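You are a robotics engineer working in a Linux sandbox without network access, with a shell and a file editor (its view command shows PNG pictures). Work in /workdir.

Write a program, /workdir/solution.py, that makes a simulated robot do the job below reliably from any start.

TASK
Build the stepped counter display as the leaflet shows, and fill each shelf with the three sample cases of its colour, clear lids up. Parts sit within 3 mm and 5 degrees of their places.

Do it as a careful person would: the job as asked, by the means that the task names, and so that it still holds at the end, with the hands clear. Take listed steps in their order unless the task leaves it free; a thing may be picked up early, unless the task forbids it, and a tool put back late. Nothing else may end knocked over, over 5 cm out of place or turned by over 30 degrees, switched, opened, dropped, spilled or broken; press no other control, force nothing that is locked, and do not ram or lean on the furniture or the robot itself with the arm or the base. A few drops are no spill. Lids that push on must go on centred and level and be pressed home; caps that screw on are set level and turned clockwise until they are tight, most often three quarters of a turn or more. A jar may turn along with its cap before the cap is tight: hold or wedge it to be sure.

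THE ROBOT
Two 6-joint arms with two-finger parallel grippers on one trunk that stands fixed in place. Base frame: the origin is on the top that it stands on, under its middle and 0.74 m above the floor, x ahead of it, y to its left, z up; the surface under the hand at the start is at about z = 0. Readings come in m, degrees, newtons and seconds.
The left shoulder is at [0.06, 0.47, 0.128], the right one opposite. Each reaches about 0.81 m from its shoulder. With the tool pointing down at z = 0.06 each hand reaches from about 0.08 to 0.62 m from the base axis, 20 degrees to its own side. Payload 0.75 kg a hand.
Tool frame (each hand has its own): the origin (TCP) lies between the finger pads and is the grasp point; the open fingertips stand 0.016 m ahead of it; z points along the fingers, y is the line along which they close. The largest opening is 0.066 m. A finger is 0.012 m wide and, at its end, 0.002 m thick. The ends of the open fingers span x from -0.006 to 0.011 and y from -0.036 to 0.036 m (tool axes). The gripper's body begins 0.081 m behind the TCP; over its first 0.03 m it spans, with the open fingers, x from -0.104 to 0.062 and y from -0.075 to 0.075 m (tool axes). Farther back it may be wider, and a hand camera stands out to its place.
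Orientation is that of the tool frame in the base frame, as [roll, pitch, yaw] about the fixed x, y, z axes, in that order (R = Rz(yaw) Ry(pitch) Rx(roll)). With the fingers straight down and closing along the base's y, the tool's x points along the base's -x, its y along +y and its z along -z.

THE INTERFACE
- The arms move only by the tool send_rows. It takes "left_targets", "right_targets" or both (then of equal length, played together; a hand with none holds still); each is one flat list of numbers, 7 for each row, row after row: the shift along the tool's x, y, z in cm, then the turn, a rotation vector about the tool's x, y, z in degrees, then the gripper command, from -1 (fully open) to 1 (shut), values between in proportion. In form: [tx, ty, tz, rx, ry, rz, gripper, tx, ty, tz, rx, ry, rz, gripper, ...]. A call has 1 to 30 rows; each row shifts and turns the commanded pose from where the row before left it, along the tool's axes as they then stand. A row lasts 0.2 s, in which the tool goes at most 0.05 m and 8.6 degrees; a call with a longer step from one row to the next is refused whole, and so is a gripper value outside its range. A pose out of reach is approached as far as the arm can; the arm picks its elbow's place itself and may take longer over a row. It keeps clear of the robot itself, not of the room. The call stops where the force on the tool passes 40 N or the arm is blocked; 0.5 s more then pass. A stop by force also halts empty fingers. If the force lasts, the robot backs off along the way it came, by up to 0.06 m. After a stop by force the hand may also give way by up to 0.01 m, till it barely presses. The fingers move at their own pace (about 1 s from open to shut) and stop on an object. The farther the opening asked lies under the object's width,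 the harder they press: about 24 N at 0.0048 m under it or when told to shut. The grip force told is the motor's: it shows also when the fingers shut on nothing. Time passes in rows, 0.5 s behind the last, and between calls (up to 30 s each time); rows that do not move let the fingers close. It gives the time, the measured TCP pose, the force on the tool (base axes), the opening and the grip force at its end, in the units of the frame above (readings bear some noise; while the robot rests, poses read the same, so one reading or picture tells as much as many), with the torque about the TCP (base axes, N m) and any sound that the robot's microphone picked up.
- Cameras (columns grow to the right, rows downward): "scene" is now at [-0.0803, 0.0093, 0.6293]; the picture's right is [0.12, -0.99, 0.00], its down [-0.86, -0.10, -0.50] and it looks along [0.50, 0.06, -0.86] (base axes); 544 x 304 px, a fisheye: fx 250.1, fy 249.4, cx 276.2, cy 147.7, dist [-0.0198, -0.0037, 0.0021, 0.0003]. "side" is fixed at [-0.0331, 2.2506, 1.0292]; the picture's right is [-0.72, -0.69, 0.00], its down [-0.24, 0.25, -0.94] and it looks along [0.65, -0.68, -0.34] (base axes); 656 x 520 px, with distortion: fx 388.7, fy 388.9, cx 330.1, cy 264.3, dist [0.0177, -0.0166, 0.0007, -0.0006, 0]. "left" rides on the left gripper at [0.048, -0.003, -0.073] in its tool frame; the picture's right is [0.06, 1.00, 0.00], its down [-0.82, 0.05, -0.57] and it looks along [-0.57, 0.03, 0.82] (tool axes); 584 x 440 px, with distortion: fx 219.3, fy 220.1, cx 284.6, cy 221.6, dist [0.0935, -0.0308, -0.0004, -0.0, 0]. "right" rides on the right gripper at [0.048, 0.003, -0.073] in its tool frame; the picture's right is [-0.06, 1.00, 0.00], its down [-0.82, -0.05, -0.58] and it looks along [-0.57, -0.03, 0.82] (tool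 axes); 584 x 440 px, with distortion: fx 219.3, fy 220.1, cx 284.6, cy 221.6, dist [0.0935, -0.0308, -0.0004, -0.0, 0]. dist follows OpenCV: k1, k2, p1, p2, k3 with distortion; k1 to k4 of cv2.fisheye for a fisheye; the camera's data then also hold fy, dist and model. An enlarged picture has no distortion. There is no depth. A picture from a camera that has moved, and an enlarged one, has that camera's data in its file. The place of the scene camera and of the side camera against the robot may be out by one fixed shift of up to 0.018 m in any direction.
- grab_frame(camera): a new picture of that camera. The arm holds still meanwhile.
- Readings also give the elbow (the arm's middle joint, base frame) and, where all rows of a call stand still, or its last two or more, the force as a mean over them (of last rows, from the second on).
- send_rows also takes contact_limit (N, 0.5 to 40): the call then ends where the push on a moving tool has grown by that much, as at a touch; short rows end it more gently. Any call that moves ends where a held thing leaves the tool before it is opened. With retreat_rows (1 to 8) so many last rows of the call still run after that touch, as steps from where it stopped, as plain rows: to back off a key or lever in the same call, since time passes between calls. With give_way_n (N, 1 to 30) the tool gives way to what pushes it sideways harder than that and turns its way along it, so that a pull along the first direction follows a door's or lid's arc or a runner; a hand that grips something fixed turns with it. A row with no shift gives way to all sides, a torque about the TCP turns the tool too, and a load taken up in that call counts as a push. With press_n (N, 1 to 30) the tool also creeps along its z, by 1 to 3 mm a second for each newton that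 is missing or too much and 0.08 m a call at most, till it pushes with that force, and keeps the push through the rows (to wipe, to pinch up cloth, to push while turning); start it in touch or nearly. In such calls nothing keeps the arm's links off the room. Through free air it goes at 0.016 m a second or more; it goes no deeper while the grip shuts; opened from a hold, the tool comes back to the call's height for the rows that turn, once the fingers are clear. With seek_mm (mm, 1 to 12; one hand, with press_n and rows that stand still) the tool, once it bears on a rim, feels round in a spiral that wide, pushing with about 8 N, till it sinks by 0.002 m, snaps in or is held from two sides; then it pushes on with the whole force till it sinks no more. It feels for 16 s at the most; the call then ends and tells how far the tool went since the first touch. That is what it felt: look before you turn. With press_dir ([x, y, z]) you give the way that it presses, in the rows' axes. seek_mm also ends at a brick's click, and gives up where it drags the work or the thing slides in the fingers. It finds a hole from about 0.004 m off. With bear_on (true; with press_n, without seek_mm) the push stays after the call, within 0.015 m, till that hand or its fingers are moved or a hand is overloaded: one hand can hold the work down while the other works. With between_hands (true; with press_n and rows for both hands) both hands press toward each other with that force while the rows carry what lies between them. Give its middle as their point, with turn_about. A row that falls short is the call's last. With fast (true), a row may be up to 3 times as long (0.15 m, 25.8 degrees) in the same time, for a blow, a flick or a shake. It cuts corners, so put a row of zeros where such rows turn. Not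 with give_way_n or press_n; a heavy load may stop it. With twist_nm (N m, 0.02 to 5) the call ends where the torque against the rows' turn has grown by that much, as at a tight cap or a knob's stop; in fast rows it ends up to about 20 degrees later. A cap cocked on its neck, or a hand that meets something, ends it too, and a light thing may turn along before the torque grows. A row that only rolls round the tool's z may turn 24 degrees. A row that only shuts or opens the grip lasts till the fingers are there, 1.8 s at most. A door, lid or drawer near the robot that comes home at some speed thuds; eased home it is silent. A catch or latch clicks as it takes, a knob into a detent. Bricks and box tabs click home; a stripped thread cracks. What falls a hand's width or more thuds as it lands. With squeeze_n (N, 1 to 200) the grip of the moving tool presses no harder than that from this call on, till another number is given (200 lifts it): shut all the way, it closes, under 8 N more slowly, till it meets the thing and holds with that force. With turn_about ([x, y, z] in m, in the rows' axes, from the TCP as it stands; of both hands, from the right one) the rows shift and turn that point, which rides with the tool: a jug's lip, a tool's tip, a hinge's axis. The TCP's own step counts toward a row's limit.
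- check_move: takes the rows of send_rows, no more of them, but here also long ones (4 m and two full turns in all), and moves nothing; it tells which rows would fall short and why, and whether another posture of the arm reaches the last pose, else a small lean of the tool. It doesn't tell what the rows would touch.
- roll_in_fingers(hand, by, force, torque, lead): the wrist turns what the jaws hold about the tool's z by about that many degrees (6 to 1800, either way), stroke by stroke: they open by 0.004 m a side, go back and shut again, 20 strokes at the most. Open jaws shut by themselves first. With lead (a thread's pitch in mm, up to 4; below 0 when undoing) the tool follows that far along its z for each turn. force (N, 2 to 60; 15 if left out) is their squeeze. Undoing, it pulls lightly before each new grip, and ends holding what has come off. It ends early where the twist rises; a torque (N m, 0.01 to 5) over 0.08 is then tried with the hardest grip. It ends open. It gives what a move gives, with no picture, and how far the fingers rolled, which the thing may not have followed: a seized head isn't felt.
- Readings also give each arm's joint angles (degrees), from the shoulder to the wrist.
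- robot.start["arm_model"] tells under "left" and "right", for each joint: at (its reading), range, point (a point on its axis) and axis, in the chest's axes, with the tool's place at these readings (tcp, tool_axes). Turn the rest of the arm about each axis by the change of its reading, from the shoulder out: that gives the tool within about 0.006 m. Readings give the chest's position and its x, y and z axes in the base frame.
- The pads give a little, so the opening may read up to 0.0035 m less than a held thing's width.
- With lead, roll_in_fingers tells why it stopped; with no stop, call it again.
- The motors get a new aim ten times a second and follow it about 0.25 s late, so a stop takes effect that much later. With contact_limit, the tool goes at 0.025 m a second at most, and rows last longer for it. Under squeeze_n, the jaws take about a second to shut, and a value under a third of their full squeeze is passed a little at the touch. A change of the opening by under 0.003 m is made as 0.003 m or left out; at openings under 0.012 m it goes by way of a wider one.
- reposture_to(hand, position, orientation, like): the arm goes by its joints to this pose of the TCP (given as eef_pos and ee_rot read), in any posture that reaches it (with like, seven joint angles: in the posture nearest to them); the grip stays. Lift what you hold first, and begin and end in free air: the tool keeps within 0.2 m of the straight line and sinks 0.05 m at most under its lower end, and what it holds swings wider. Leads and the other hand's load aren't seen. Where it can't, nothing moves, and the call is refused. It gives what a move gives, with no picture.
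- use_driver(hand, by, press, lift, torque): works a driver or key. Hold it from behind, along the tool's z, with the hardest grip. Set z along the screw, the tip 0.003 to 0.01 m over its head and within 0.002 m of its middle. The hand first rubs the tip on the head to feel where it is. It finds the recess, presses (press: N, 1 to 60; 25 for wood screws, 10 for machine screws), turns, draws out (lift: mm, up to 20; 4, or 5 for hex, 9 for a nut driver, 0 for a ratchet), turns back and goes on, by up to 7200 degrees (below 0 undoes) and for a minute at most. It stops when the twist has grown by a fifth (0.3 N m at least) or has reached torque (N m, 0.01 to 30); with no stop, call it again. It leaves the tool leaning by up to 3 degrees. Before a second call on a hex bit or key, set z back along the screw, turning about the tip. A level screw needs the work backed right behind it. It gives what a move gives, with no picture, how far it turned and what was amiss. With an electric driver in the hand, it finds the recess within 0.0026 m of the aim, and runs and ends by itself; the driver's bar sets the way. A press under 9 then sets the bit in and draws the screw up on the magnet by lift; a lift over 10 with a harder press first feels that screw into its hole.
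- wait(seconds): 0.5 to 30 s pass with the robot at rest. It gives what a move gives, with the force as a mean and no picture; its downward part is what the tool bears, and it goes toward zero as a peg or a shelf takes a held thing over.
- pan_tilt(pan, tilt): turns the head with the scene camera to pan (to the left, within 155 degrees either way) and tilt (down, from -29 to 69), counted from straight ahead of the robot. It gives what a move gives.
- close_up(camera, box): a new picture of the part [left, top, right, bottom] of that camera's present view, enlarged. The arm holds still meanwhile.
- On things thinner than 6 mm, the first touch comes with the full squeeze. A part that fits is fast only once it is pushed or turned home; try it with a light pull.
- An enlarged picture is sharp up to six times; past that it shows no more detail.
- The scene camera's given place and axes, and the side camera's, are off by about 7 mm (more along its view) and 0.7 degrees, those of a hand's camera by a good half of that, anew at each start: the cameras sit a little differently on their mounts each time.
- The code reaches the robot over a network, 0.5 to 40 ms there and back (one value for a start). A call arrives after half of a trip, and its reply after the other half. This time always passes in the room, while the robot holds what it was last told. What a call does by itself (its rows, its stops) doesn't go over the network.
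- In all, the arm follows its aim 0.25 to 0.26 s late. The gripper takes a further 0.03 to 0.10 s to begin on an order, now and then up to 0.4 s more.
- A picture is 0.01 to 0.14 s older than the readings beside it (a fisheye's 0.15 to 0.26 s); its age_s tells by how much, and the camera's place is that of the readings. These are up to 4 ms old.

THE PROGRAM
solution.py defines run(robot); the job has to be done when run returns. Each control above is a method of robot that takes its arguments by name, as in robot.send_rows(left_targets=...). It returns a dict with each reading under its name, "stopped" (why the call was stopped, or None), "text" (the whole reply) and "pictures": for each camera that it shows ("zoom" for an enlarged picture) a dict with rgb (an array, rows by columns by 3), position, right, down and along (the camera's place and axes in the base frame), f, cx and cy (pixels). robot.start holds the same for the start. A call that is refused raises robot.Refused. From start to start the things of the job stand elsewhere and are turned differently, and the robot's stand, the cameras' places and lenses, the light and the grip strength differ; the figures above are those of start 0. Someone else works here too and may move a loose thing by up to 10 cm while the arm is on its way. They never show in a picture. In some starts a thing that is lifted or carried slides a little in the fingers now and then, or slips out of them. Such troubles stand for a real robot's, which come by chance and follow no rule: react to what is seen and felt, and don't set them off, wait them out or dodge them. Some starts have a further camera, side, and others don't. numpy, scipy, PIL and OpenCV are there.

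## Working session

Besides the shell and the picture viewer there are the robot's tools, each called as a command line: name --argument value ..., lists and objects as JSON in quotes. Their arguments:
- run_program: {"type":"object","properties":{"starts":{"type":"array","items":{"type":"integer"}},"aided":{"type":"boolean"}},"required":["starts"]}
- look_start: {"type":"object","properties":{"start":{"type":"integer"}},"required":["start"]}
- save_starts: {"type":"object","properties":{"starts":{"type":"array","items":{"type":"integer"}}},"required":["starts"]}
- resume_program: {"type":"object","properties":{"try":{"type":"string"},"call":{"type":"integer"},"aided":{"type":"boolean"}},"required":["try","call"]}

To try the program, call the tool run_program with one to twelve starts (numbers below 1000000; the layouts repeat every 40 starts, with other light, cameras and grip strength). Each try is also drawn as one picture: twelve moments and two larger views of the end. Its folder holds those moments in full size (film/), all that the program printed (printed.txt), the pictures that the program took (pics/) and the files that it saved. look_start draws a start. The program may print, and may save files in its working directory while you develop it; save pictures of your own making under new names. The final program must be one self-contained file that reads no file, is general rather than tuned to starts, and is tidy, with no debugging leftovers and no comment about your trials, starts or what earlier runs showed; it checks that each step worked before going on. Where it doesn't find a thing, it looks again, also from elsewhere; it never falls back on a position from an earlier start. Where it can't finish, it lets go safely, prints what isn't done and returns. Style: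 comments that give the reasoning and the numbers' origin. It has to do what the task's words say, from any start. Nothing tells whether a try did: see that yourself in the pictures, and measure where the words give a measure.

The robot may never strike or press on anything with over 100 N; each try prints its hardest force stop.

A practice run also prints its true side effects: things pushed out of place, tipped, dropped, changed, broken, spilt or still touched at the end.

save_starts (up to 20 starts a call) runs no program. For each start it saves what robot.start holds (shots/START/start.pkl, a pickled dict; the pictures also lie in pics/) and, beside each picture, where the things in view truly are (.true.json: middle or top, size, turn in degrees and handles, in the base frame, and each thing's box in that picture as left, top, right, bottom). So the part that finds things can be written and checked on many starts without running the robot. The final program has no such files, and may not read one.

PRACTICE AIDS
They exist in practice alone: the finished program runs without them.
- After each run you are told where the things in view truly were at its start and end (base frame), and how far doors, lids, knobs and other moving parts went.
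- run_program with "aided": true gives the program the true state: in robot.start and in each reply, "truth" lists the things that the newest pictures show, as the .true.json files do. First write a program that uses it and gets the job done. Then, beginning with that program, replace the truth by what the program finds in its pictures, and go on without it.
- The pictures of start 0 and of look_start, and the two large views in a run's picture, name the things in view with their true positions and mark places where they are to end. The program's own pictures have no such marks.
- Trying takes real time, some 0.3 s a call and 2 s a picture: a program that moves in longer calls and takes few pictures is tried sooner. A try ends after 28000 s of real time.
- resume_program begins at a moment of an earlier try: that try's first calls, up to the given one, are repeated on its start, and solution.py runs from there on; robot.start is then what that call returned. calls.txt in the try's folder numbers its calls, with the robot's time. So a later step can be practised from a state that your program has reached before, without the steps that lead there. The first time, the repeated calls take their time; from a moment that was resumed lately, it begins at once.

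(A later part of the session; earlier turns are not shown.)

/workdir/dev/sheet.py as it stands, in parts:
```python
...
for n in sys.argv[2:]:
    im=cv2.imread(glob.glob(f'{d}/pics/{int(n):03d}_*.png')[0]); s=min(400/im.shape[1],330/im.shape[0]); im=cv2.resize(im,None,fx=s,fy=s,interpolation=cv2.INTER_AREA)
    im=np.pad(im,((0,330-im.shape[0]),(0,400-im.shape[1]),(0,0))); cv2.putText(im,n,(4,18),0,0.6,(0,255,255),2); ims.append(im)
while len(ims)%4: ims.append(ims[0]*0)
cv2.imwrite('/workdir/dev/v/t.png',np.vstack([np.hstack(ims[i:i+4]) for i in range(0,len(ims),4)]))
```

```bash
cd /workdir; ls runs/076_start144/pics | grep png | awk -F_ '$1>=300 && $1<=400' | tr '\n' ' '; cat > /tmp/m.py <<'E'
import sys,glob,cv2,numpy as np
d=sys.argv[1]; ims=[]
for n in sys.argv[2:]:
    f=glob.glob(f'{d}/pics/{int(n):03d}_*.png')[0]
    im=cv2.imread(f); s=480/im.shape[1]; im=cv2.resize(im,None,fx=s,fy=s); c=np.zeros((362,480,3),np.uint8); c[:min(362,im.shape[0])]=im[:362]
    cv2.putText(c,n,(5,20),0,0.7,(0,255,255),2); ims.append(c)
while len(ims)%3: ims.append(np.zeros_like(ims[0]))
cv2.imwrite('/workdir/dev/v/t.png',np.vstack([np.hstack(ims[i:i+3]) for i in range(0,len(ims),3)]))
E
python3 /tmp/m.py runs/076_start144 335 336 337 341 342 343 361 362 363
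```

```text
316_zoom.png 320_zoom.png 324_zoom.png 335_zoom.png 336_zoom.png 337_zoom.png 341_zoom.png 342_zoom.png 343_zoom.png 361_zoom.png 362_zoom.png 363_zoom.png 368_zoom.png 369_zoom.png 370_zoom.png 375_zoom.png 378_zoom.png 400_zoom.png 
```

View /workdir/dev/v/t.png

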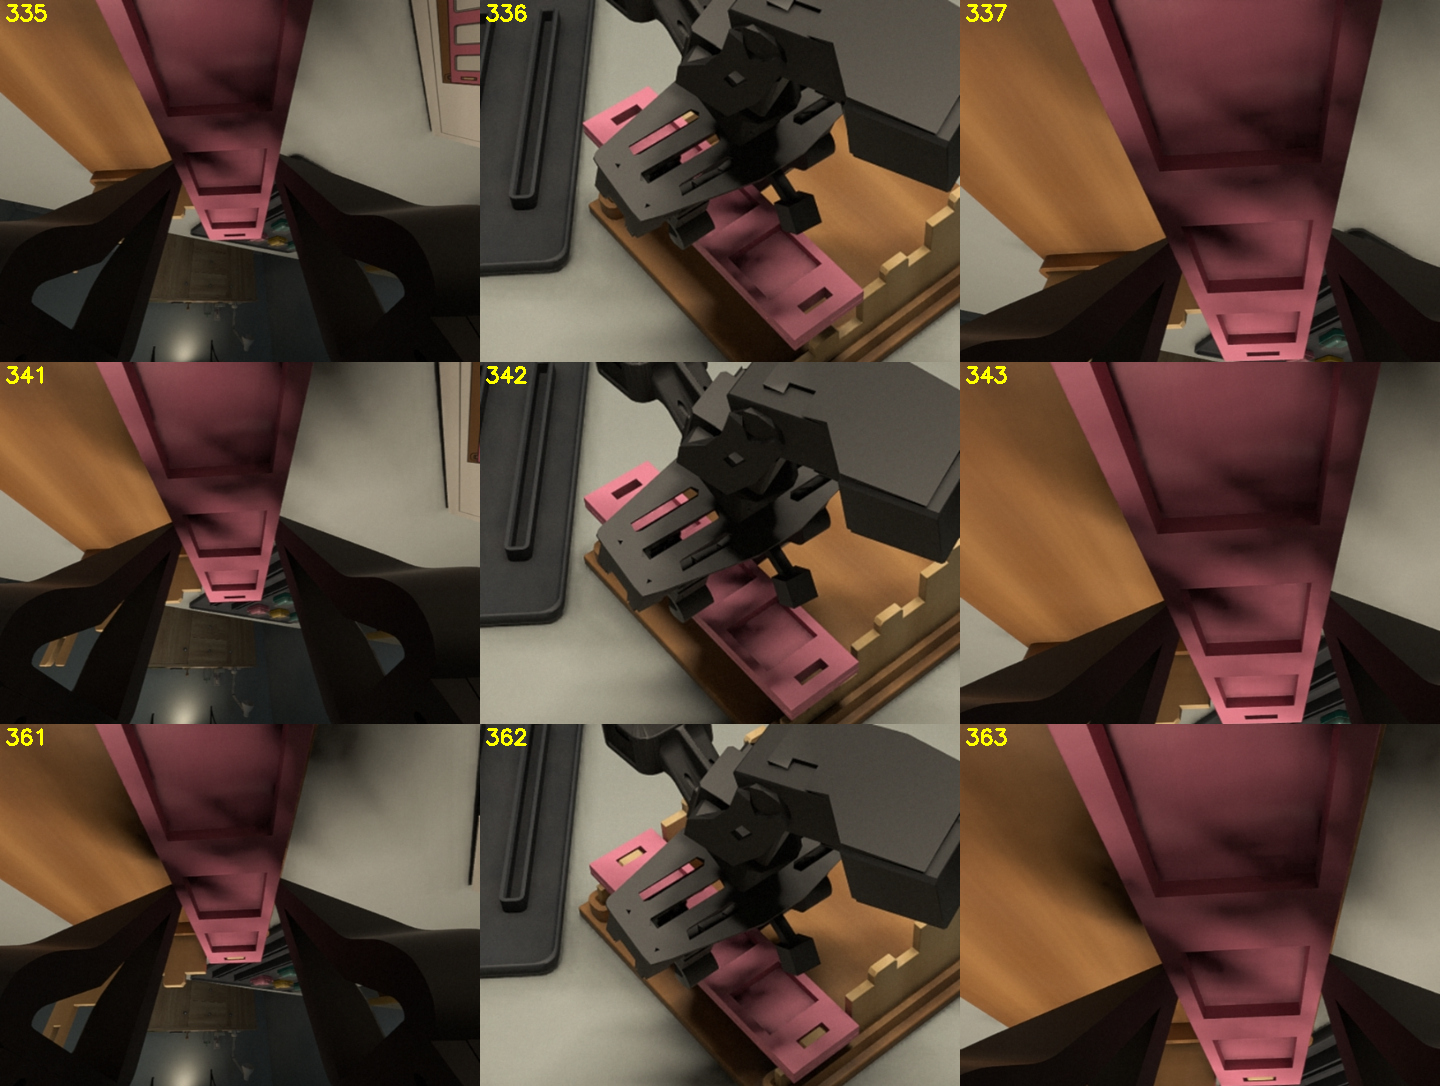

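```bash
cd /workdir; ls runs/076_start144/pics | grep png | awk -F_ '$1>=370 && $1<=460' | tr '\n' ' '; python3 /tmp/m.py runs/076_start144 370 375 378 $(ls runs/076_start144/pics | grep png | awk -F_ '$1>=379 && $1<=460 {print $1}' | head -6)
```

```text
370_zoom.png 375_zoom.png 378_zoom.png 400_zoom.png 401_zoom.png 402_zoom.png 403_zoom.png 404_zoom.png 405_zoom.png 406_zoom.png 407_zoom.png 408_zoom.png 409_zoom.png 415_zoom.png 416_zoom.png 417_zoom.png 418_zoom.png 419_zoom.png 420_zoom.png 421_zoom.png 422_zoom.png 423_zoom.png 424_zoom.png 425_zoom.png 426_zoom.png 427_zoom.png 428_zoom.png 429_zoom.png 430_zoom.png 431_zoom.png 432_zoom.png 433_zoom.png 434_zoom.png 439_zoom.png 440_zoom.png 441_zoom.png 442_zoom.png 443_zoom.png 444_zoom.png 445_zoom.png 446_zoom.png 447_zoom.png 448_zoom.png 449_zoom.png 450_zoom.png 451_zoom.png 452_zoom.png 453_zoom.png 454_zoom.png 455_zoom.png 456_zoom.png 457_zoom.png 458_zoom.png 
```

View /workdir/dev/v/t.png

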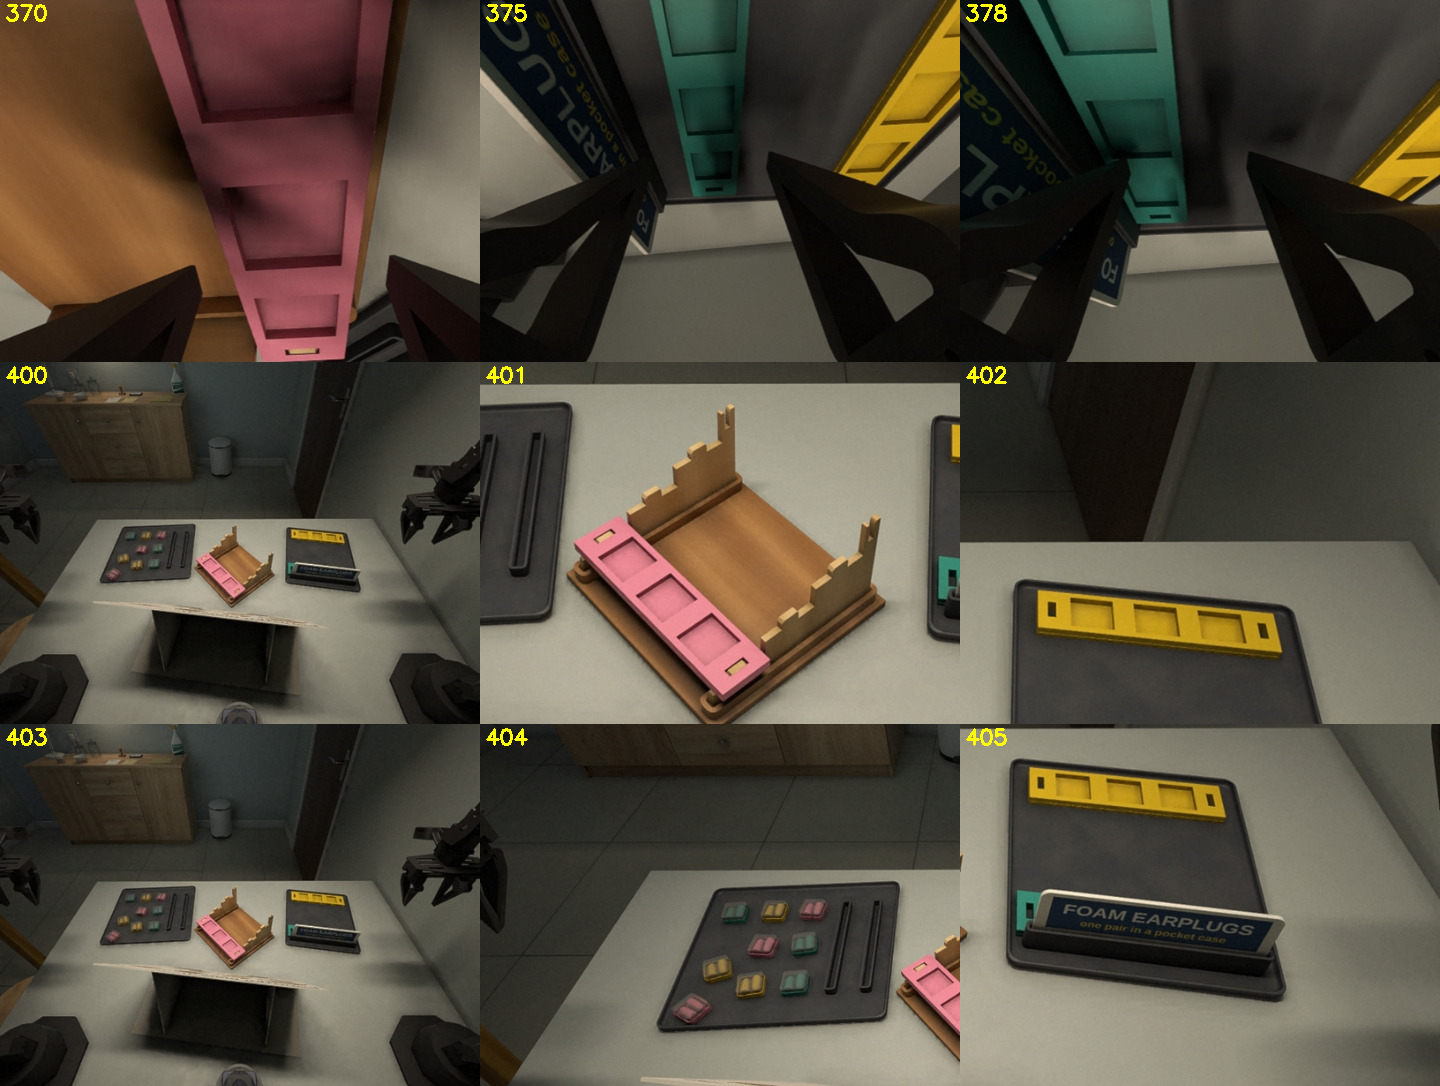

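```bash
cd /workdir; cat src/d_shapes.py; cat dev/whole.py; cat dev/mk.sh
```

```text
from c_vision import *


# ------------------------------------------------------------------ the things (mm, measured in enlarged pictures)

CHEEK_Y = 88  # grooves and slots lie this far from the middle
BOARD, RIDGE = 9, 21  # heights of the plinth's board and of the ridges that hold the grooves
STEPS = {'pink': (60, 24), 'teal': (8, 46), 'yellow': (-44, 68)}  # the leaflet's order; tab's x and tread's height
POCKETS, POCKET_FLOOR, SHELF_TOP = (54, -54, 0), 4, 9.9  # the middle one is filled last
FORK_X, FORK_FLOOR, TONGUE = -77, 82, 10
TRAY_FLOOR = 4
WORN = 0.35  # the wooden parts' edges are rounded, so they show this much lower


def plinth_shape():
    """x runs along the grooves."""
    s = Shape(turns=2)
    s.ring(96, 103, 0)
    s.ring(96, 103, BOARD - 2 * WORN, 'in')
    s.posts(96, 103, 0, BOARD)
    s.box((-96, 96), (-103, 103), (0, BOARD - 2 * WORN))
    for y in (-CHEEK_Y, CHEEK_Y):
        s.ring(92.7, 9.4, BOARD, 'out', 6.5, (0, y))
        s.ring(92.7, 9.3, RIDGE - WORN, 'in', 6.5, (0, y))
        s.ring(88.4, 4.9, RIDGE - WORN, None, 0, (0, y))
        s.ring(86.4, 3.25, 18.4, 'out', 0, (0, y))
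        for k in (-1, 1):
            wall = [(3.25, BOARD), (3.25, 18.4), (4.9, RIDGE - WORN), (9.3, RIDGE - WORN), (9.3, BOARD)]
            s.hull([(x, y + k * w, z) for x in (-88, 88) for w, z in wall])
            s.hull([(k * x, y + m * w, z) for m in (-1, 1) for x, w in ((88.4, 8.8), (92.7, 3.9)) for z in (BOARD, RIDGE - WORN)])
    return s


def cheek_shape():
    """x points to the low end."""
    s = Shape()
    outline = [(-86, 0), (86, 0)]
    for x, tread in STEPS.values():
        tread -= WORN
        tab = [(x + 8.8, tread), (x + 8.8, tread + 7), (x + 7.1, tread + 10),
               (x - 7.1, tread + 10), (x - 8.8, tread + 7), (x - 8.8, tread)]
        outline += [(x + 26, tread), *tab, (x - 26, tread)]
        s.box((-86, x + 26), (-3, 3), (0, tread))
        s.hull([(a, y, z) for a, z in tab for y in (-3, 3)])
    s.box((-86, -70), (-3, 3), (0, FORK_FLOOR))
    for k, end in ((1, -70), (-1, -86)):
        prong = [(end, 102 - WORN), (FORK_X + k * 3.65, 102 - WORN), (FORK_X + k * 2.55, 99), (FORK_X + k * 2.55, FORK_FLOOR)]
        outline += prong[::k]
        s.hull([(x, y, z) for x, z in prong + [(end, FORK_FLOOR)] for y in (-3, 3)])
    for (x, z), (x2, z2) in zip(outline, outline[1:] + outline[:1]):
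        s.line((x, -3, z), (x, 3, z))
        for y in (-3, 3):
            s.line((x, y, z), (x2, y, z2), (0, -y * (z == z2 > 0), 0))
    return s


def shelf_shape():
    """y runs along the shelf."""
    s = Shape(turns=2)
    s.ring(24, 100, 0, 'up')
    s.ring(24, 100, SHELF_TOP, 'in')
    s.posts(24, 100, 0, SHELF_TOP)
    s.box((-24, 24), (-100, 100), (0, POCKET_FLOOR))
    for y in POCKETS:
        s.ring(18.2, 18.2, SHELF_TOP, 'out', 0, (0, y))
        s.ring(18.2, 18.2, POCKET_FLOOR, None, 0, (0, y))
    for k in (-1, 1):
        for z in (0, SHELF_TOP):
            s.ring(9.5, 3.55, z, 'out', 0, (0, k * (CHEEK_Y + 0.1)))
        s.box((k * 18.2, k * 24), (-100, 100), (0, SHELF_TOP))
        s.box((-24, 24), (k * 18.2, k * 35.8), (0, SHELF_TOP))
        s.box((-24, 24), (k * 72.2, k * 100), (0, SHELF_TOP))
    return s


def case_shape():
    """A coloured base under a clear lid, each 9 high and bevelled at its outer face."""
    s = Shape(turns=4)
    for half, z, rich in ((15.5, 0, None), (17.5, 2.2, 'up'), (17.5, 9, 'in'), (16.4, 9, 'out'), (17.5, 16, None),
                          (15.5, 18, None)):
        s.ring(half, half, z, rich, half - 12.65)
    corners = [(a * x, b * y) for a in (-1, 1) for b in (-1, 1) for x, y in ((17.5, 14.5), (14.5, 17.5))]
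    s.hull([(x * inset, y * inset, z) for x, y in corners for inset, z in ((15.5 / 17.5, 0), (1, 2.2), (1, 9))])
    s.hull([(x, y, z) for x, y in corners for z in (9, 18)], clear=True)
    return s


def header_shape():
    """y runs along the sign, which is printed on both faces. Its tongue goes between the cheeks."""
    s = Shape(turns=2)
    tongue = [(-84.2, TONGUE), (-84.2, 3), (-82.5, 0), (82.5, 0), (84.2, 3), (84.2, TONGUE)]
    top = list(rounded(100, 37.5, 7.4)[:8] + (0, 37.5))
    rim, panel = np.array(top + [(-100, TONGUE)] + tongue + [(100, TONGUE)]), rounded(90, 24.3) + (0, 46.3)
    for x, outline in product((-2, 2), (rim, panel)):
        for a, b in zip(outline, np.roll(outline, -1, 0)):
            s.line((x, *a), (x, *b), np.cross((1, 0, 0), (0, *(b - a))) * (outline is panel))
    s.hull([(x, y, z) for y, z in rim[[0, 3, 4, 7, 8, -1]] for x in (-2, 2)])
    s.hull([(x, y, z) for y, z in tongue for x in (-2, 2)])
    s.painted = np.array(list(product((0,), range(-84, 85, 8), range(36, 65, 4)))) * MM
    return s


def tray_shape(half_y):
    s = Shape(turns=2)
    s.ring(140, half_y, 0, None, 12)
    s.ring(138.5, half_y - 1.5, 10, None, 10.5)
    s.box((-140, 140), (-half_y, half_y), (0, TRAY_FLOOR))
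    for k in (-1, 1):
        s.box((k * 136, k * 140), (-half_y, half_y), (0, 10))
        s.box((-140, 140), (k * (half_y - 4), k * half_y), (0, 10))
    return s


def easel_shape():
    """The leaflet's stand: a board that leans back from its foot line, on a plate, with two props."""
    s = Shape()
    s.line((-152, -210, 263), (-152, 210, 263))
    s.line((0, -210, 3), (0, 210, 3))
    s.line((-192.5, -210, 2), (-192.5, 210, 2))
    for k in (-1, 1):
        s.line((0, k * 210, 3), (-152, k * 210, 263))
        s.line((0, k * 210, 2), (-192.5, k * 210, 2))
        s.line((-180, k * 127.3, 2), (-120, k * 127.3, 205))
    s.hull([(x - d, y, z) for x, z in ((0, 3), (-152, 263)) for y in (-210, 210) for d in (0, 2)])
    return s


def holder_shape(half_x, half_y, height):
    """The slotted block on a tray in which a cheek or the header stands at first."""
    s = Shape()
    s.ring(half_x, half_y, 0, None, 5)
    s.ring(half_x, half_y, height, None, 5)
    s.box((-half_x, half_x), (-half_y, half_y), (0, height))
    return s


def finger_shape(side):
    """One finger in the tool frame with the grip shut: a wedge that widens from its tip to its carriage.

    Its edges are the three that outline it in the hand's camera, fitted to that camera's pictures.
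    """
    s = Shape()
    near, far = (9.55, side * 0.25, 16), (-0.55, side * 0.25, 16)
    s.line(near, far)
    s.line(far, (-12.2, side * 3.2, -19))
    s.line((10.15, side * 2.2, 13), (16.6, side * 15.95, -19))
    s.hull([(x, side * y, 16 - back) for back in (0, 60, 73) for x in (-0.8 - 0.33 * back, 9.5 + 0.28 * back)
            for y in (0.08 * back, min(1 + 0.44 * back, 27.5))])
    s.box((-19, 24), (side * 2, side * 27.5), (-78, -57))
    return s


def hand_shape():
    """Slide rail, camera, camera bracket and motor housing in the tool frame."""
    s = Shape()
    s.box((-20, 25), (-75, 75), (-103, -78))
    s.box((36, 62), (-24, 24), (-92, -74))
    s.box((-104, 60), (-25, 25), (-140, -98))
    s.box((-30, 30), (-30, 30), (-215, -98))
    return s


def upper_arm_shape():
    s = Shape()
    s.box((-24, 24), (-50, 50), (-30, 315))
    s.box((-24, 85), (-42, 42), (275, 325))
    return s


def forearm_shape():
    s = Shape()
    s.box((-24, 24), (-46, 46), (-25, 200))
    s.box((-24, 24), (-32, 32), (200, 325))
    return s


def block_shape(xs, ys, zs):
    s = Shape()
    s.box(xs, ys, zs)
    return s
# forced slips on the way: the fingers open a little in mid-travel
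import sys; sys.path.insert(0,'/workdir/dev')
from harness import *
import i_build,collections
from i_build import *
watch(Builder)
C=dict(count=dict(shelf=2),span=(0.15,1.0),seed=0,stop=None)
keep(Builder,'match_fallen'); keep(Builder,'sight_fallen')
done=collections.Counter(); trav=Builder.travel; ins=Builder.insert; armed=[None]; call=Proxy.__getattr__; R=[None]
def insert(s,arm,base,seat):
    k=len(s.places()); R[0]=R[0] or np.random.default_rng([C['seed'],int(abs(s.robot.start['left_eef_pos'][0])*1e4)])
    if base.rides_on(s.plinth) and done[k]<C['count'].get(arm.held.name,0) and gap(arm.held.T,base.T@seat)[0]>120:
        done[k]+=1; armed[0]=arm
    try: return ins(s,arm,base,seat)
    finally: armed[0]=None
Builder.insert=insert
def ga(p,name):
    f=call(p,name)
    def g(**k):
        arm=armed[0]
        if name!='send_rows' or not arm or arm.name+'_targets' not in k: return f(**k)
        armed[0]=None; key=arm.name+'_targets'; rows=np.reshape(k[key],(-1,7)); way=np.cumsum(norm(rows[:,:3]))
        at=int(np.searchsorted(way,way[-1]*R[0].uniform(*C['span']))); log('SLIP',arm.held.name,at,len(rows))
        rows=np.r_[rows,[[0]*6+[1]]*4][:at+2]; rows[at:,6]=1-2*(GRIPS[arm.held.name][0]+8)/66
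        f(**{key:rows[-30:].ravel().tolist()} ) if len(rows)<=30 else (f(**{key:rows[:-30].ravel().tolist()}),f(**{key:rows[-30:].ravel().tolist()}))
        r=dict(f(**{key:[0]*6+[1]})); r['stopped']='forced: the held thing left the tool'; return r
    return g
Proxy.__getattr__=ga
step=Builder.step
def st(s):
    if C['stop'] and s.places() and s.places()[0][0] in C['stop']: return False
    return step(s)
Builder.step=st
def run(robot): i_build.run(Proxy(robot))
C.update(count={})
#!/bin/bash
# mk.sh RUN:start state steps [trouble]
cat > /workdir/solution.py <<X
import sys; sys.path.insert(0,'/workdir/dev')
from harness import *
from i_build import *
watch(Builder); keep(Builder,'match_fallen'); keep(Builder,'sight_fallen')
@guarded
def run(robot):
    s=load_state(robot,'$1',$2); s.troubles=min(s.troubles,1)
    go_on(s,$3,${4:-Trouble('resumed')})
    s.finish()
X
```

```bash
cd /workdir; cat src/f_scene.py
```

```text
from e_arm import *


# ------------------------------------------------------------------ finding the things

TABLE = np.array([[0.22, -0.56], [0.72, 0.56]])  # the part of the table's top where things are looked for
HOLDERS = {'cheek': (92, 8, 12), 'header': (8, 105, 25)}
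# The parts, those first that hide others or stand free: name, colour and how many.
KINDS = [('shelf', 'yellow', 1), ('shelf', 'pink', 1), ('cheek', 'wood', 2), ('header', 'blue', 1), ('shelf', 'teal', 1),
         *(('case', colour, 3) for colour in STEPS)]
GRIPPED = {name: count for name, _, count in KINDS}
LEVEL = spread((1, 1, 0.2), (0.05, 0.05, 0.5))  # how well a thing that stands level is known after a fit
SEATED = spread((0.4, 0.3, 0.2), (0.3, 0.1, 0.2))  # and a part on the display
# The share of a thing's edges that has to show where it is believed to be; about half of what a good view gives.
CLEAR = {'plinth': 0.38, 'cheek': 0.42, 'shelf': 0.5, 'case': 0.36, 'header': 0.45, 'tray': 0.4, 'easel': 0.25}


def on_table(points):
    return ((points[..., :2] > TABLE[0]) & (points[..., :2] < TABLE[1])).all(-1)


class Scene:
    """What is known of the things on the table. Their frame is that of the scene camera, set level."""

    def __init__(self, robot):
        self.robot = robot
        self.left, self.right = self.arms = Arm(robot, 'left'), Arm(robot, 'right')
        self.shapes = {'plinth': plinth_shape(), 'cheek': cheek_shape(), 'shelf': shelf_shape(), 'case': case_shape(),
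                       'header': header_shape(), 'easel': easel_shape(),
                       'board': block_shape((-96, 96), (-103, 103), (0, BOARD))}
        self.things, self.views, self.doubted = [], [], []
        self.head = self.lens = self.white = None
        self.fallen = None  # the part that last left the fingers or the display, where it probably lies
        self.level = False

    def named(self, name, colour=None):
        return [thing for thing in self.things if thing.name == name and colour in (None, thing.colour)]

    @property
    def plinth(self):
        return self.named('plinth')[0]

    def missing(self, part):
        return len(self.named(part.name, part.colour)) < GRIPPED[part.name]

    def strays(self):
        return [part for part in [self.fallen] if part and self.missing(part)]

    def blockers(self):
        return self.things + self.left.figure.bodies + self.right.figure.bodies

    def aim_head(self, pan, tilt):
        self.robot.pan_tilt(pan=pan, tilt=tilt)
        self.robot.wait(seconds=0.5)
        self.lens = self.robot.grab_frame(camera='scene')['pictures']['scene']
        self.head = Body('head', local=pose(self.lens['position']))

    def scene_view(self, points, aspect=1.0, least=70):
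        turn = pose(turn=camera_pose(self.lens)[:3, :3])
        box = box_around(carry(inv(self.head.T @ turn), points), self.lens, aspect, least)
        picture = self.robot.close_up(camera='scene', box=box)['pictures']['zoom']
        camera = Body('camera', local=pose(turn=camera_pose(picture)[:3, :3]), parent=self.head)
        if self.white is None:
            view = View(picture, camera)
            grid = np.stack(np.meshgrid(*np.linspace(*TABLE, 60).T, 0), -1)[:, :, 0]
            self.white = white_of(view.sample(view.rgb, view.project(grid)))
        return View(picture, camera, self.white)

    def hand_view(self, arm, points=None, least=130):
        """The hand camera's view of the points, or all of its view."""
        box = [0, 0, *arm.lens['rgb'].shape[1::-1]]
        if points is not None:
            eye = arm.mount.T @ pose(turn=arm.lens_pose[:3, :3])
            box = box_around(carry(inv(eye), points), arm.lens, box[3] / box[2], least)
        picture = self.robot.close_up(camera=arm.name, box=box)['pictures']['zoom']
        if arm.white is None:
            arm.white = white_of(picture['rgb'].astype(float))
        camera = Body('camera', local=pose(turn=(inv(arm.reading.T) @ camera_pose(picture))[:3, :3]), parent=arm.mount)
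        return View(picture, camera, arm.white)

    def find_fingers(self, arm):
        """The camera sits some mm off its given place; the outline of the open fingers shows where it is.

        They are nearly as dark as the trays. So the hand turns, and each pixel is taken where it is brightest.
        """
        fingers, views = arm.figure.fingers, []
        for turn in (0, 80, 40, -80, -40):
            arm.follow([arm.parking @ flat(0, 0, 0, turn)])
            arm.note(self.robot.wait(seconds=0.5))
            views.append(self.hand_view(arm, carry(arm.hand.T, np.array(list(product((-15, 20), (-55, 55), (-5, 25)))) * MM)))
        arm.follow([arm.parking])
        # All below a third of the table's brightness is made equal, which hides the edges within the fingers.
        rgb, (cx, cy) = np.max([view.rgb for view in views], 0).clip(50), views[0].centre
        view = View({'rgb': rgb, 'f': views[0].f, 'cx': cx, 'cy': cy}, views[0].camera)
        fit = Fit([(view, fingers)], {arm.mount: spread(4.5, 0.45)}, [])
        starts = [[pose(arm.lens_pose[:3, 3] + arm.lens_pose[:3, 2] * ahead * MM, rot('z', turn))]
                  for ahead, turn in product(range(-16, 17, 2), (-0.7, 0, 0.7))]
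        fit.search(view, fingers, 60, starts, keep=30).refine()
        self.last_fit = fit  # DBG
        log('fingers', round(fit.quality(), 2), show(arm.mount.local @ pose(-arm.lens_pose[:3, 3])))

    def wide_view(self):
        self.views.append(self.scene_view(np.array(list(product((0.12, 0.74), (-0.55, 0.55), (0,)))), 0.6))
        return self.views[-1]

    def closer(self, centre, reach):
        """A sharp view of everything within reach of the centre, from this survey's pictures if one has it."""
        cube = np.array(list(product((-1, 1), (-1, 1), (-0.2, 0.4))))
        for view in self.views:
            if view.f > 700 and view.shows(centre + cube * reach):
                return view
        self.views.append(self.scene_view(centre + cube * max(1.1 * reach, 0.15)))
        return self.views[-1]

    def unexplained(self, view, thing):
        """The pixels of the thing's colour that no other thing accounts for, with letters and glints filled in."""
        # Wood and yellow are alike, and they also show in the print and in glints on other parts.
        others = [other for other in self.things if other.colour and not other.rides_on(thing)
                  and thing.colour in ('wood', 'yellow', other.colour)]
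        size = 1 + int(view.f / 600)
        mask = cv2.morphologyEx(view.coloured(thing.colour).astype(np.uint8), cv2.MORPH_CLOSE, np.ones((4 * size - 1,) * 2))
        return mask & ~view.covered(others, grow=size)

    def blobs(self, thing):
        """Middles of the unexplained patches of the thing's colour, largest first."""
        patches = []
        for view in self.views:
            _, _, stats, middles = cv2.connectedComponentsWithStats(self.unexplained(view, thing))
            points = view.on_level(middles[1:], thing.shape.middle[2])
            areas = stats[1:, cv2.CC_STAT_AREA] * (norm(points - view.camera.T[:3, 3]) / view.f) ** 2
            patches += [(a, p) for a, p in zip(areas, points) if a > 0.06 * thing.shape.radius ** 2 and on_table(p)]
        blobs = []
        for _, point in sorted(patches, key=lambda patch: -patch[0]):
            if all(norm(point - other) > 0.25 * thing.shape.radius + 0.005 for other in blobs):
                blobs.append(point)
        return blobs

    def colour_share(self, view, thing):
        """How much of what the view should show of a thing has its colour."""
        seen = view.paint_on(thing, self.unexplained(view, thing), self.blockers())
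        return seen.sum() / (len(seen) + 1)

    def lid_merit(self, part, views):
        """A factor on a fit: over 0.65 where a case's base shows the full colour and its lid does not, else under 0.4.

        The edges can hardly tell the two halves apart. The root forgives a base that lies in shadow.
        """
        if part.name != 'case':
            return 1
        lid, merit = Body('lid', part.shape, part.T @ part.shape.turned_over), 1
        for half in (part, lid):
            vivid = np.concatenate([view.paint_on(half, view.coloured(part.colour, True), self.blockers() + [part, lid])
                                    for view in views])
            merit *= (np.sum(vivid == (half is part)) + 20) / (len(vivid) + 20)  # a sliver of 20 dots decides nothing
        return np.cbrt(merit)

    def family(self, thing):
        return [other for other in self.things if other.rides_on(thing) and other is not thing] + [thing]

    def floor_at(self, thing, point):
        """The height of what a thing stands on at this point: parts may be on a tray, the rest is on the table."""
        trays = self.named('tray')
        on_tray = not trays[1:] or any((np.abs(carry(inv(tray.T), point)) < tray.shape.corners.max(0))[:2].all()
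                                       for tray in trays)
        return TRAY_FLOOR * MM * (thing.name in GRIPPED and on_tray)

    def levelled(self, thing):
        """The thing's pose if it stands level on the table or its tray."""
        return flat(*thing.T[:2, 3], self.floor_at(thing, thing.T[:3, 3]), yaw_of(thing.T))

    def settle(self, thing):
        """Sets right what is certain about a thing's pose, so that small errors cannot add up; gives the rest's spread."""
        if thing.askew:
            return spread(2.5, 4)
        thing.local = self.levelled(thing) if thing.parent is None else thing.seat
        return LEVEL if thing.parent is None else SEATED

    def forget(self, thing):
        self.things = [other for other in self.things if not other.rides_on(thing)]

    def match(self, thing, view, starts, reach):
        """Fits a thing that is within reach of one of these poses, and tells how much of its edge shows."""
        bodies = self.family(thing)
        height, tilt = (1, 0.15) if self.level else (12, 0.6)
        thing.local = starts[len(starts) // 2]
        fit = Fit([(view, bodies)], {thing: spread((300, 300, height), (tilt, tilt, 1000))}, {*self.blockers(), thing})
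        radius = reach * view.f / norm(thing.T[:3, 3] - view.camera.T[:3, 3])
        colour = {}
        if thing.colour:
            # Where another thing is, this one may be hidden.
            others = view.covered([other for other in self.things if other.colour and other not in bodies])
            colour = dict(paint=self.unexplained(view, thing) + 0.5 * others,
                          judge=lambda: self.colour_share(view, thing) ** 2)
        fit.search(view, bodies, radius, [[start] for start in starts], **colour)
        # Now that the turn is right, a second search settles where along its long edges the thing lies.
        return fit.search(view, bodies, 30, keep=3, **colour).refine().quality()

    def turns(self, thing, view, centre):
        """The thing's poses at the centre, turned every way; from one to the next its ends move by 6 pixels."""
        step = min(6 * norm(centre - view.camera.T[:3, 3]) / (view.f * thing.shape.radius) / DEG, 15)
        period = 360 / len(thing.shape.alike) if not any(t.colour for t in self.family(thing)[:-1]) else 360
        return [flat(*centre[:2], self.floor_at(thing, centre), yaw) for yaw in np.arange(0, period, step)]

    def find(self, thing, given=None):
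        """Tries the unexplained patches of the thing's colour till it fits one. given: the only view to use."""
        shape, best = thing.shape, (0, thing.T)
        blobs = self.blobs(thing)[:5]
        # The near part of a thing may be hidden; then its middle lies nearer than that of its patch.
        for blob in blobs[:1] + [blob - (0.25 * shape.radius, 0, 0) for blob in blobs[:1]] + blobs[1:]:
            view = given or self.closer(blob, shape.radius + 0.01)
            quality = self.match(thing, view, self.turns(thing, view, blob), 0.015 + 0.35 * shape.radius)
            share = self.colour_share(view, thing)
            log(f'find {thing.name} {thing.colour} {(thing.T[:3, 3] / MM).round(1)} {yaw_of(thing.T):.0f} q{quality:.2f} c{share:.2f}')
            if share > 0.4 and quality > best[0] and on_table(thing.T[:3, 3]):
                best = quality, thing.T
            if best[0] > CLEAR[thing.name] + 0.12:
                break
        thing.local = best[1]
        return best[0] > CLEAR[thing.name]

    def find_new(self, name, colour, count=1, given=None):
        while len(self.named(name, colour)) < count:
            thing = Body(name, self.shapes[name], colour=colour)
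            if name in HOLDERS and not self.named('tray')[1:]:
                self.things.append(Body('holder', holder_shape(*HOLDERS[name]), parent=thing))
            if not self.find(thing, given):
                return self.forget(thing)
            self.things.append(thing)

    def refind(self, thing, reach):
        """Fits a thing, with all that is on it, within reach of where it was; tells whether it is there."""
        before = thing.local
        view = self.closer(thing.T[:3, 3], thing.shape.radius + reach) if thing.name != 'easel' else self.wide_view()
        turn = min(reach / thing.shape.radius / DEG, 30)
        starts = [before @ flat(0, 0, 0, yaw) for yaw in np.linspace(-turn, turn, 2 * int(turn / 3) + 3)]
        stayed = Fit([(view, self.family(thing))], {thing: 2 * LEVEL}, self.blockers()).refine().quality(), thing.local
        moved = self.match(thing, view, starts, reach), thing.local
        quality, thing.local = moved if moved[0] > stayed[0] + 0.04 else stayed
        share = self.colour_share(view, thing) if thing.colour else 1
        there = quality > CLEAR[thing.name] and share > 0.3
        log(f'refind {thing.name} {thing.colour} q{quality:.2f} c{share:.2f}', show(inv(before) @ thing.local), '' if there else 'GONE')
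        thing.local = self.levelled(thing) if there else before
        return there

    def resting(self, part):
        """The part's pose after it has sunk straight down onto what is under it."""
        ghost = Body(part.name, part.shape, part.T)
        while carry(ghost.T, part.shape.corners)[:, 2].min() > 0.002 and (room := clearance([ghost], self.things, 0.01)) > -0.001:
            ghost.local = shifted(ghost.T, -UP * max(room, 0.002))
        return ghost.T

    def room_at(self, points):
        """How far each point is from the table and the things, below 0 inside them."""
        return np.min([points[:, 2]] + [solid.distance(carry(inv(thing.T), points))
                                        for thing in self.things for solid in thing.shape.solids], 0)

    def can_lie(self, part):
        """Whether the part's pose is one of rest: not sunk into the table or another thing, and borne round its middle."""
        inner = carry(part.T, part.shape.painted)
        dots = np.concatenate([inner] + [carry(part.T, solid.dots) for solid in part.shape.solids])
        props = np.float32(dots[self.room_at(dots) < 0.007, :2])
        if np.mean(self.room_at(inner) < 0) > 0.25 or not len(props):
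            return False
        return cv2.pointPolygonTest(cv2.convexHull(props), carry(part.T, part.shape.middle)[:2].tolist(), True) > -0.012

    def patch(self, view, part):
        """The pixels of the largest stray patch of the part's colour; a cheek in front does not cut it in two."""
        pixel = norm(part.T[:3, 3] - view.camera.T[:3, 3]) / view.f
        known = [thing for thing in self.things if thing.colour == part.colour or thing.name == 'header']
        mask = view.coloured(part.colour) & ~view.covered(known, grow=int(0.003 / pixel))
        mask &= on_table(view.on_level(np.stack(np.meshgrid(*map(np.arange, view.size)), -1), 0.02))
        mask = cv2.morphologyEx(mask.astype(np.uint8), cv2.MORPH_OPEN, np.ones((int(0.003 / pixel) + 1,) * 2))
        labels = mask * cv2.connectedComponents(cv2.dilate(mask, np.ones((int(0.015 / pixel),) * 2)))[1]
        areas = np.bincount(labels[labels > 0], minlength=1) * pixel ** 2
        return (labels == areas.argmax()) & (areas.max() > 0.1 * part.shape.radius ** 2)

    def sight_fallen(self, part, view):
        """Likely poses, the best first, of a fallen part where its colour shows; none if it does not."""
        patch = self.patch(view, part)
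        if not patch.any():
            return []
        middle, sides, angle = cv2.minAreaRect(cv2.findNonZero(patch.astype(np.uint8)))
        if part.name != 'shelf':
            ray = np.array([view.on_level(middle, z) for z in np.arange(0.12, -0.004, -0.002)])
            part.local = flat(*ray[np.argmax(self.room_at(ray) < 0.004)], yaw_of(part.T))
            return [self.resting(part)]
        # A shelf's length lies in the plane through the eye and the patch's length; it may slope by up to 50 degrees.
        angle = (angle + 90 * (sides[1] > sides[0])) * DEG
        ahead = unit(view.rays(middle))
        across = unit(np.cross(np.cross(ahead, view.rays(middle + np.array([np.cos(angle), np.sin(angle)]))), ahead))
        lengths = [across * np.cos(a) + ahead * np.sin(a) for a in np.arange(-75, 76, 3) * DEG]
        frames = [np.c_[unit(np.cross(y, UP)), y, unit(UP - y * y[2])] for y in lengths if abs(y[2]) < np.sin(50 * DEG)]
        guesses = []
        for z, roll in product((0.015, 0.06), range(0, 360, 20)):
            fit = Fit([(view, [part])], {part: spread(20, 8)}, self.blockers() + [part])
            starts = [[part.shape.centred(view.on_level(middle, z), frame @ rot('y', roll))] for frame in frames]
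            fit.search(view, [part], 0.04 * view.f / norm(part.T[:3, 3] - view.camera.T[:3, 3]), starts, patch, keep=3)
            guesses.append((fit.refine().merit() * fit.quality(), part.T))
        guesses = [T for _, T in sorted(guesses, key=lambda guess: -guess[0])[:12]]
        return [T for _, T in self.rank_fallen(part, guesses, [view])]

    def rank_fallen(self, part, guesses, views):
        """Refines each guess at a fallen part's pose. Gives how much of its edge shows, and the pose; the best first."""
        def refined(T):
            part.local = T
            for _ in range(2):
                fit = Fit([(view, [part]) for view in views], {part: np.r_[[0.004] * 3, part.shape.turns_by(0.0015)]},
                          self.blockers() + [part]).hunt().refine()
            # Edges of other things that show where the part would hide them tell against it.
            (found, expected), covered = fit.tally(), {view: np.uint8(view.covered([part], 2)) for view in views}
            against = sum(p.view.sample(covered[p.view], p.pixels()[None])[0] @ p.match(1.0)[1] for p in known)
            quality = max(found - 0.3 * against, 0) / (expected + 3) * self.lid_merit(part, views)
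            possible = self.can_lie(part)
            return -fit.merit(quality * (0.5 + 0.5 * possible)), quality * possible, part.local

        known = Fit([(view, self.things) for view in views], {view.camera: spread(0.5, 0.1) for view in views},
                    self.blockers()).refine().pieces
        results = sorted(map(refined, guesses), key=lambda result: result[0])
        # Its outline is the same when it is turned over.
        results += [refined(T @ part.shape.turned_over) for _, _, T in results[:2]]
        results.sort(key=lambda result: result[0])
        log('  guesses', [(-round(float(m)), round(float(q), 2), round(np.arccos(T[2, 2]) / DEG)) for m, q, T in results])
        part.local = results[0][2]  # DBG
        self.last_fit = Fit([(view, [part]) for view in views], {part: spread(0.01, 0.01)}, self.blockers() + [part]).refine()  # DBG
        return [result[1:] for result in results]

    def match_fallen(self, part, rest, guesses, views):
        """Fits a part that may have bounced and tumbled from its pose at rest, and tells how much of its edge shows."""
        random, guesses, middle = np.random.default_rng(0), [rest, *guesses], carry(rest, part.shape.middle)
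        # How wild the tries are, and by how much they are tipped over: a case may lie on any side.
        tries = [(0.3, 0), (1, 0), (1.5, 0)] + [(0.4, tipped) for tipped in range(30, 181, 30) if part.name == 'case']
        for (view, other), (wild, tipped) in product((views, views[::-1]), tries):
            steps = random.normal(size=(100, 6)) * np.r_[0.015, 0.015, 0.008, part.shape.turns_by(0.005) * (1, 1, 2)] * wild
            turns = [rot('z', yaw) @ rot('y', tipped) if part.name == 'case' else rest[:3, :3] for yaw in np.arange(100) * 3.6]
            starts = [[part.shape.centred(middle + step[:3], turn @ from_step(step)[:3, :3])] for step, turn in zip(steps, turns)]
            fit = Fit([(view, [part]) for view in views], {part: spread(15, 6)}, self.blockers() + [part])
            # Through its lid an upright case shows little colour.
            paint = ~view.covered(self.named(part.name)) * (0.3 + view.coloured(part.colour) * (tipped > 45))
            fit.search(view, [part], 0.03 * view.f / norm(middle - view.camera.T[:3, 3]), starts, paint,
                       lambda: self.lid_merit(part, [view]))
            # One view leaves the distance open; the other settles it.
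            ray = unit(carry(part.T, part.shape.middle) - view.camera.T[:3, 3])
            fit.search(other, [part], 8, [[shifted(part.T, ray * far * MM)] for far in range(-30, 31, 3)], keep=2,
                       judge=lambda: self.lid_merit(part, views))
            guesses.append(part.T)
        quality, part.local = self.rank_fallen(part, guesses, views)[0]
        return quality

    def check_display(self):
        """Doubts those of the display's uppermost parts that the scene camera does not see on their seats."""
        parts = self.family(self.plinth)[:-1]
        if parts and not self.strays():  # a part that is not yet found may hide them
            view = self.scene_view(np.concatenate([carry(part.T, part.shape.corners) for part in parts]))
            for part in parts:
                self.settle(part)
            fit = Fit([(view, parts + [self.plinth])], {self.plinth: LEVEL, **{part: SEATED for part in parts}},
                      self.blockers()).refine()
            log('display', [(part.name[:2], round(float(fit.quality(part)), 2)) for part in parts])
            for part in parts:
                bears = any(other.parent is part or (part.name == 'cheek' and other.name == 'shelf') for other in parts)
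                if not bears and fit.quality(part) < CLEAR[part.name] and fit.tally(part)[1] > 10 and part not in self.doubted:
                    self.doubted.append(part)
                    part.seat = None

    def verify(self):
        """Makes sure that each thing is where it was. A part that is not is forgotten, other things are followed."""
        self.views = []
        self.wide_view()
        missing = []
        for thing in [thing for thing in self.things if thing.parent is None]:
            if not self.refind(thing, 0.008):
                missing.append(thing)
        for thing in missing:
            if thing.name in GRIPPED:
                self.forget(thing)
        for thing in missing:
            if thing.name not in GRIPPED and not self.refind(thing, 0.11) and thing is self.plinth:
                before = thing.local
                if not self.find(thing):
                    thing.local = before
                    raise Lost(thing)

    def find_parts(self):
        for kind in KINDS:
            self.find_new(*kind)

    def survey(self):
        self.verify()
        self.find_parts()
        self.check_display()

    def find_easel(self):
        """The leaflet stands between the robot and the work, facing away."""
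        easel = Body('easel', self.shapes['easel'])
        starts = [flat(x, y, 0, yaw) for x, y, yaw in product(np.arange(0.24, 0.39, 0.028), np.arange(-0.24, 0.25, 0.03),
                                                              range(-18, 19, 3))]
        quality = self.match(easel, self.views[0], starts, 0.028)
        log('easel', (easel.T[:3, 3] / MM).round(1), round(yaw_of(easel.T), 1), round(quality, 2))
        if quality > 0.25:
            self.things.append(easel)

    def find_tray(self, parts, half_y):
        """A tray lies under these parts and is turned as the first of them."""
        tray = Body('tray', tray_shape(half_y))
        centre = np.mean([part.T[:3, 3] for part in parts], 0)
        view = self.closer(centre, 0.17)
        starts = [flat(*centre[:2], 0, yaw_of(parts[0].T) + turn) for turn in range(-6, 7, 2)]
        quality = self.match(tray, view, starts, 0.14)
        log('tray', (tray.T[:3, 3] / MM).round(1), round(yaw_of(tray.T), 1), round(quality, 2))
        if quality > 0.25:
            self.things.append(tray)

    def level_head(self):
        """Corrects the scene camera's height and tilt: the things' sizes are known and they stand level,
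        the plinth on the table and the rest on trays."""
        things = [thing for thing in self.things if thing.parent is None]
        fit = Fit([(view, [thing for thing in things if view.shows(thing.T[:3, 3])]) for view in self.views],
                  {self.head: spread((0, 0, 14), (0.8, 0.8, 0)),
                   **{thing: spread((30, 30, 0.2), (0.05, 0.05, 3)) for thing in things}}, self.blockers())
        fit.believed[1:] = [flat(*thing.T[:2, 3], TRAY_FLOOR * MM * (thing.name != 'plinth'), yaw_of(thing.T))
                            for thing in things]
        fit.refine(((4, 1.8), (4, 1.5), (3, 1.0)))
        self.level = True
        log('head', (to_step(inv(fit.believed[0]) @ self.head.T) / [MM, MM, MM, DEG, DEG, DEG]).round(2))

    def first_survey(self):
        # The first aim has the table's working part in the middle of the picture; the others are for looking again.
        for aim in ((0, 46), (8, 38), (-8, 54)):
            self.things, self.views = [], []
            self.aim_head(*aim)
            self.wide_view()
            for kind in [('plinth', 'wood')] + KINDS[:3]:
                self.find_new(*kind)
            if all(self.named(name) for name in ('plinth', 'cheek', 'shelf')):
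                break
        else:
            raise Trouble('the plinth or its parts are nowhere to be seen')
        self.level_head()
        self.find_easel()
        self.find_tray(self.named('cheek'), 150)
        self.find_new('header', 'blue')
        self.find_new('shelf', 'teal')
        self.find_tray(self.named('shelf') + self.named('header'), 120)
        for holder in self.named('holder'):
            holder.put(holder.T, min(self.named('tray'), key=lambda tray: gap(tray.T, holder.T)[0], default=None))
        self.find_parts()
```

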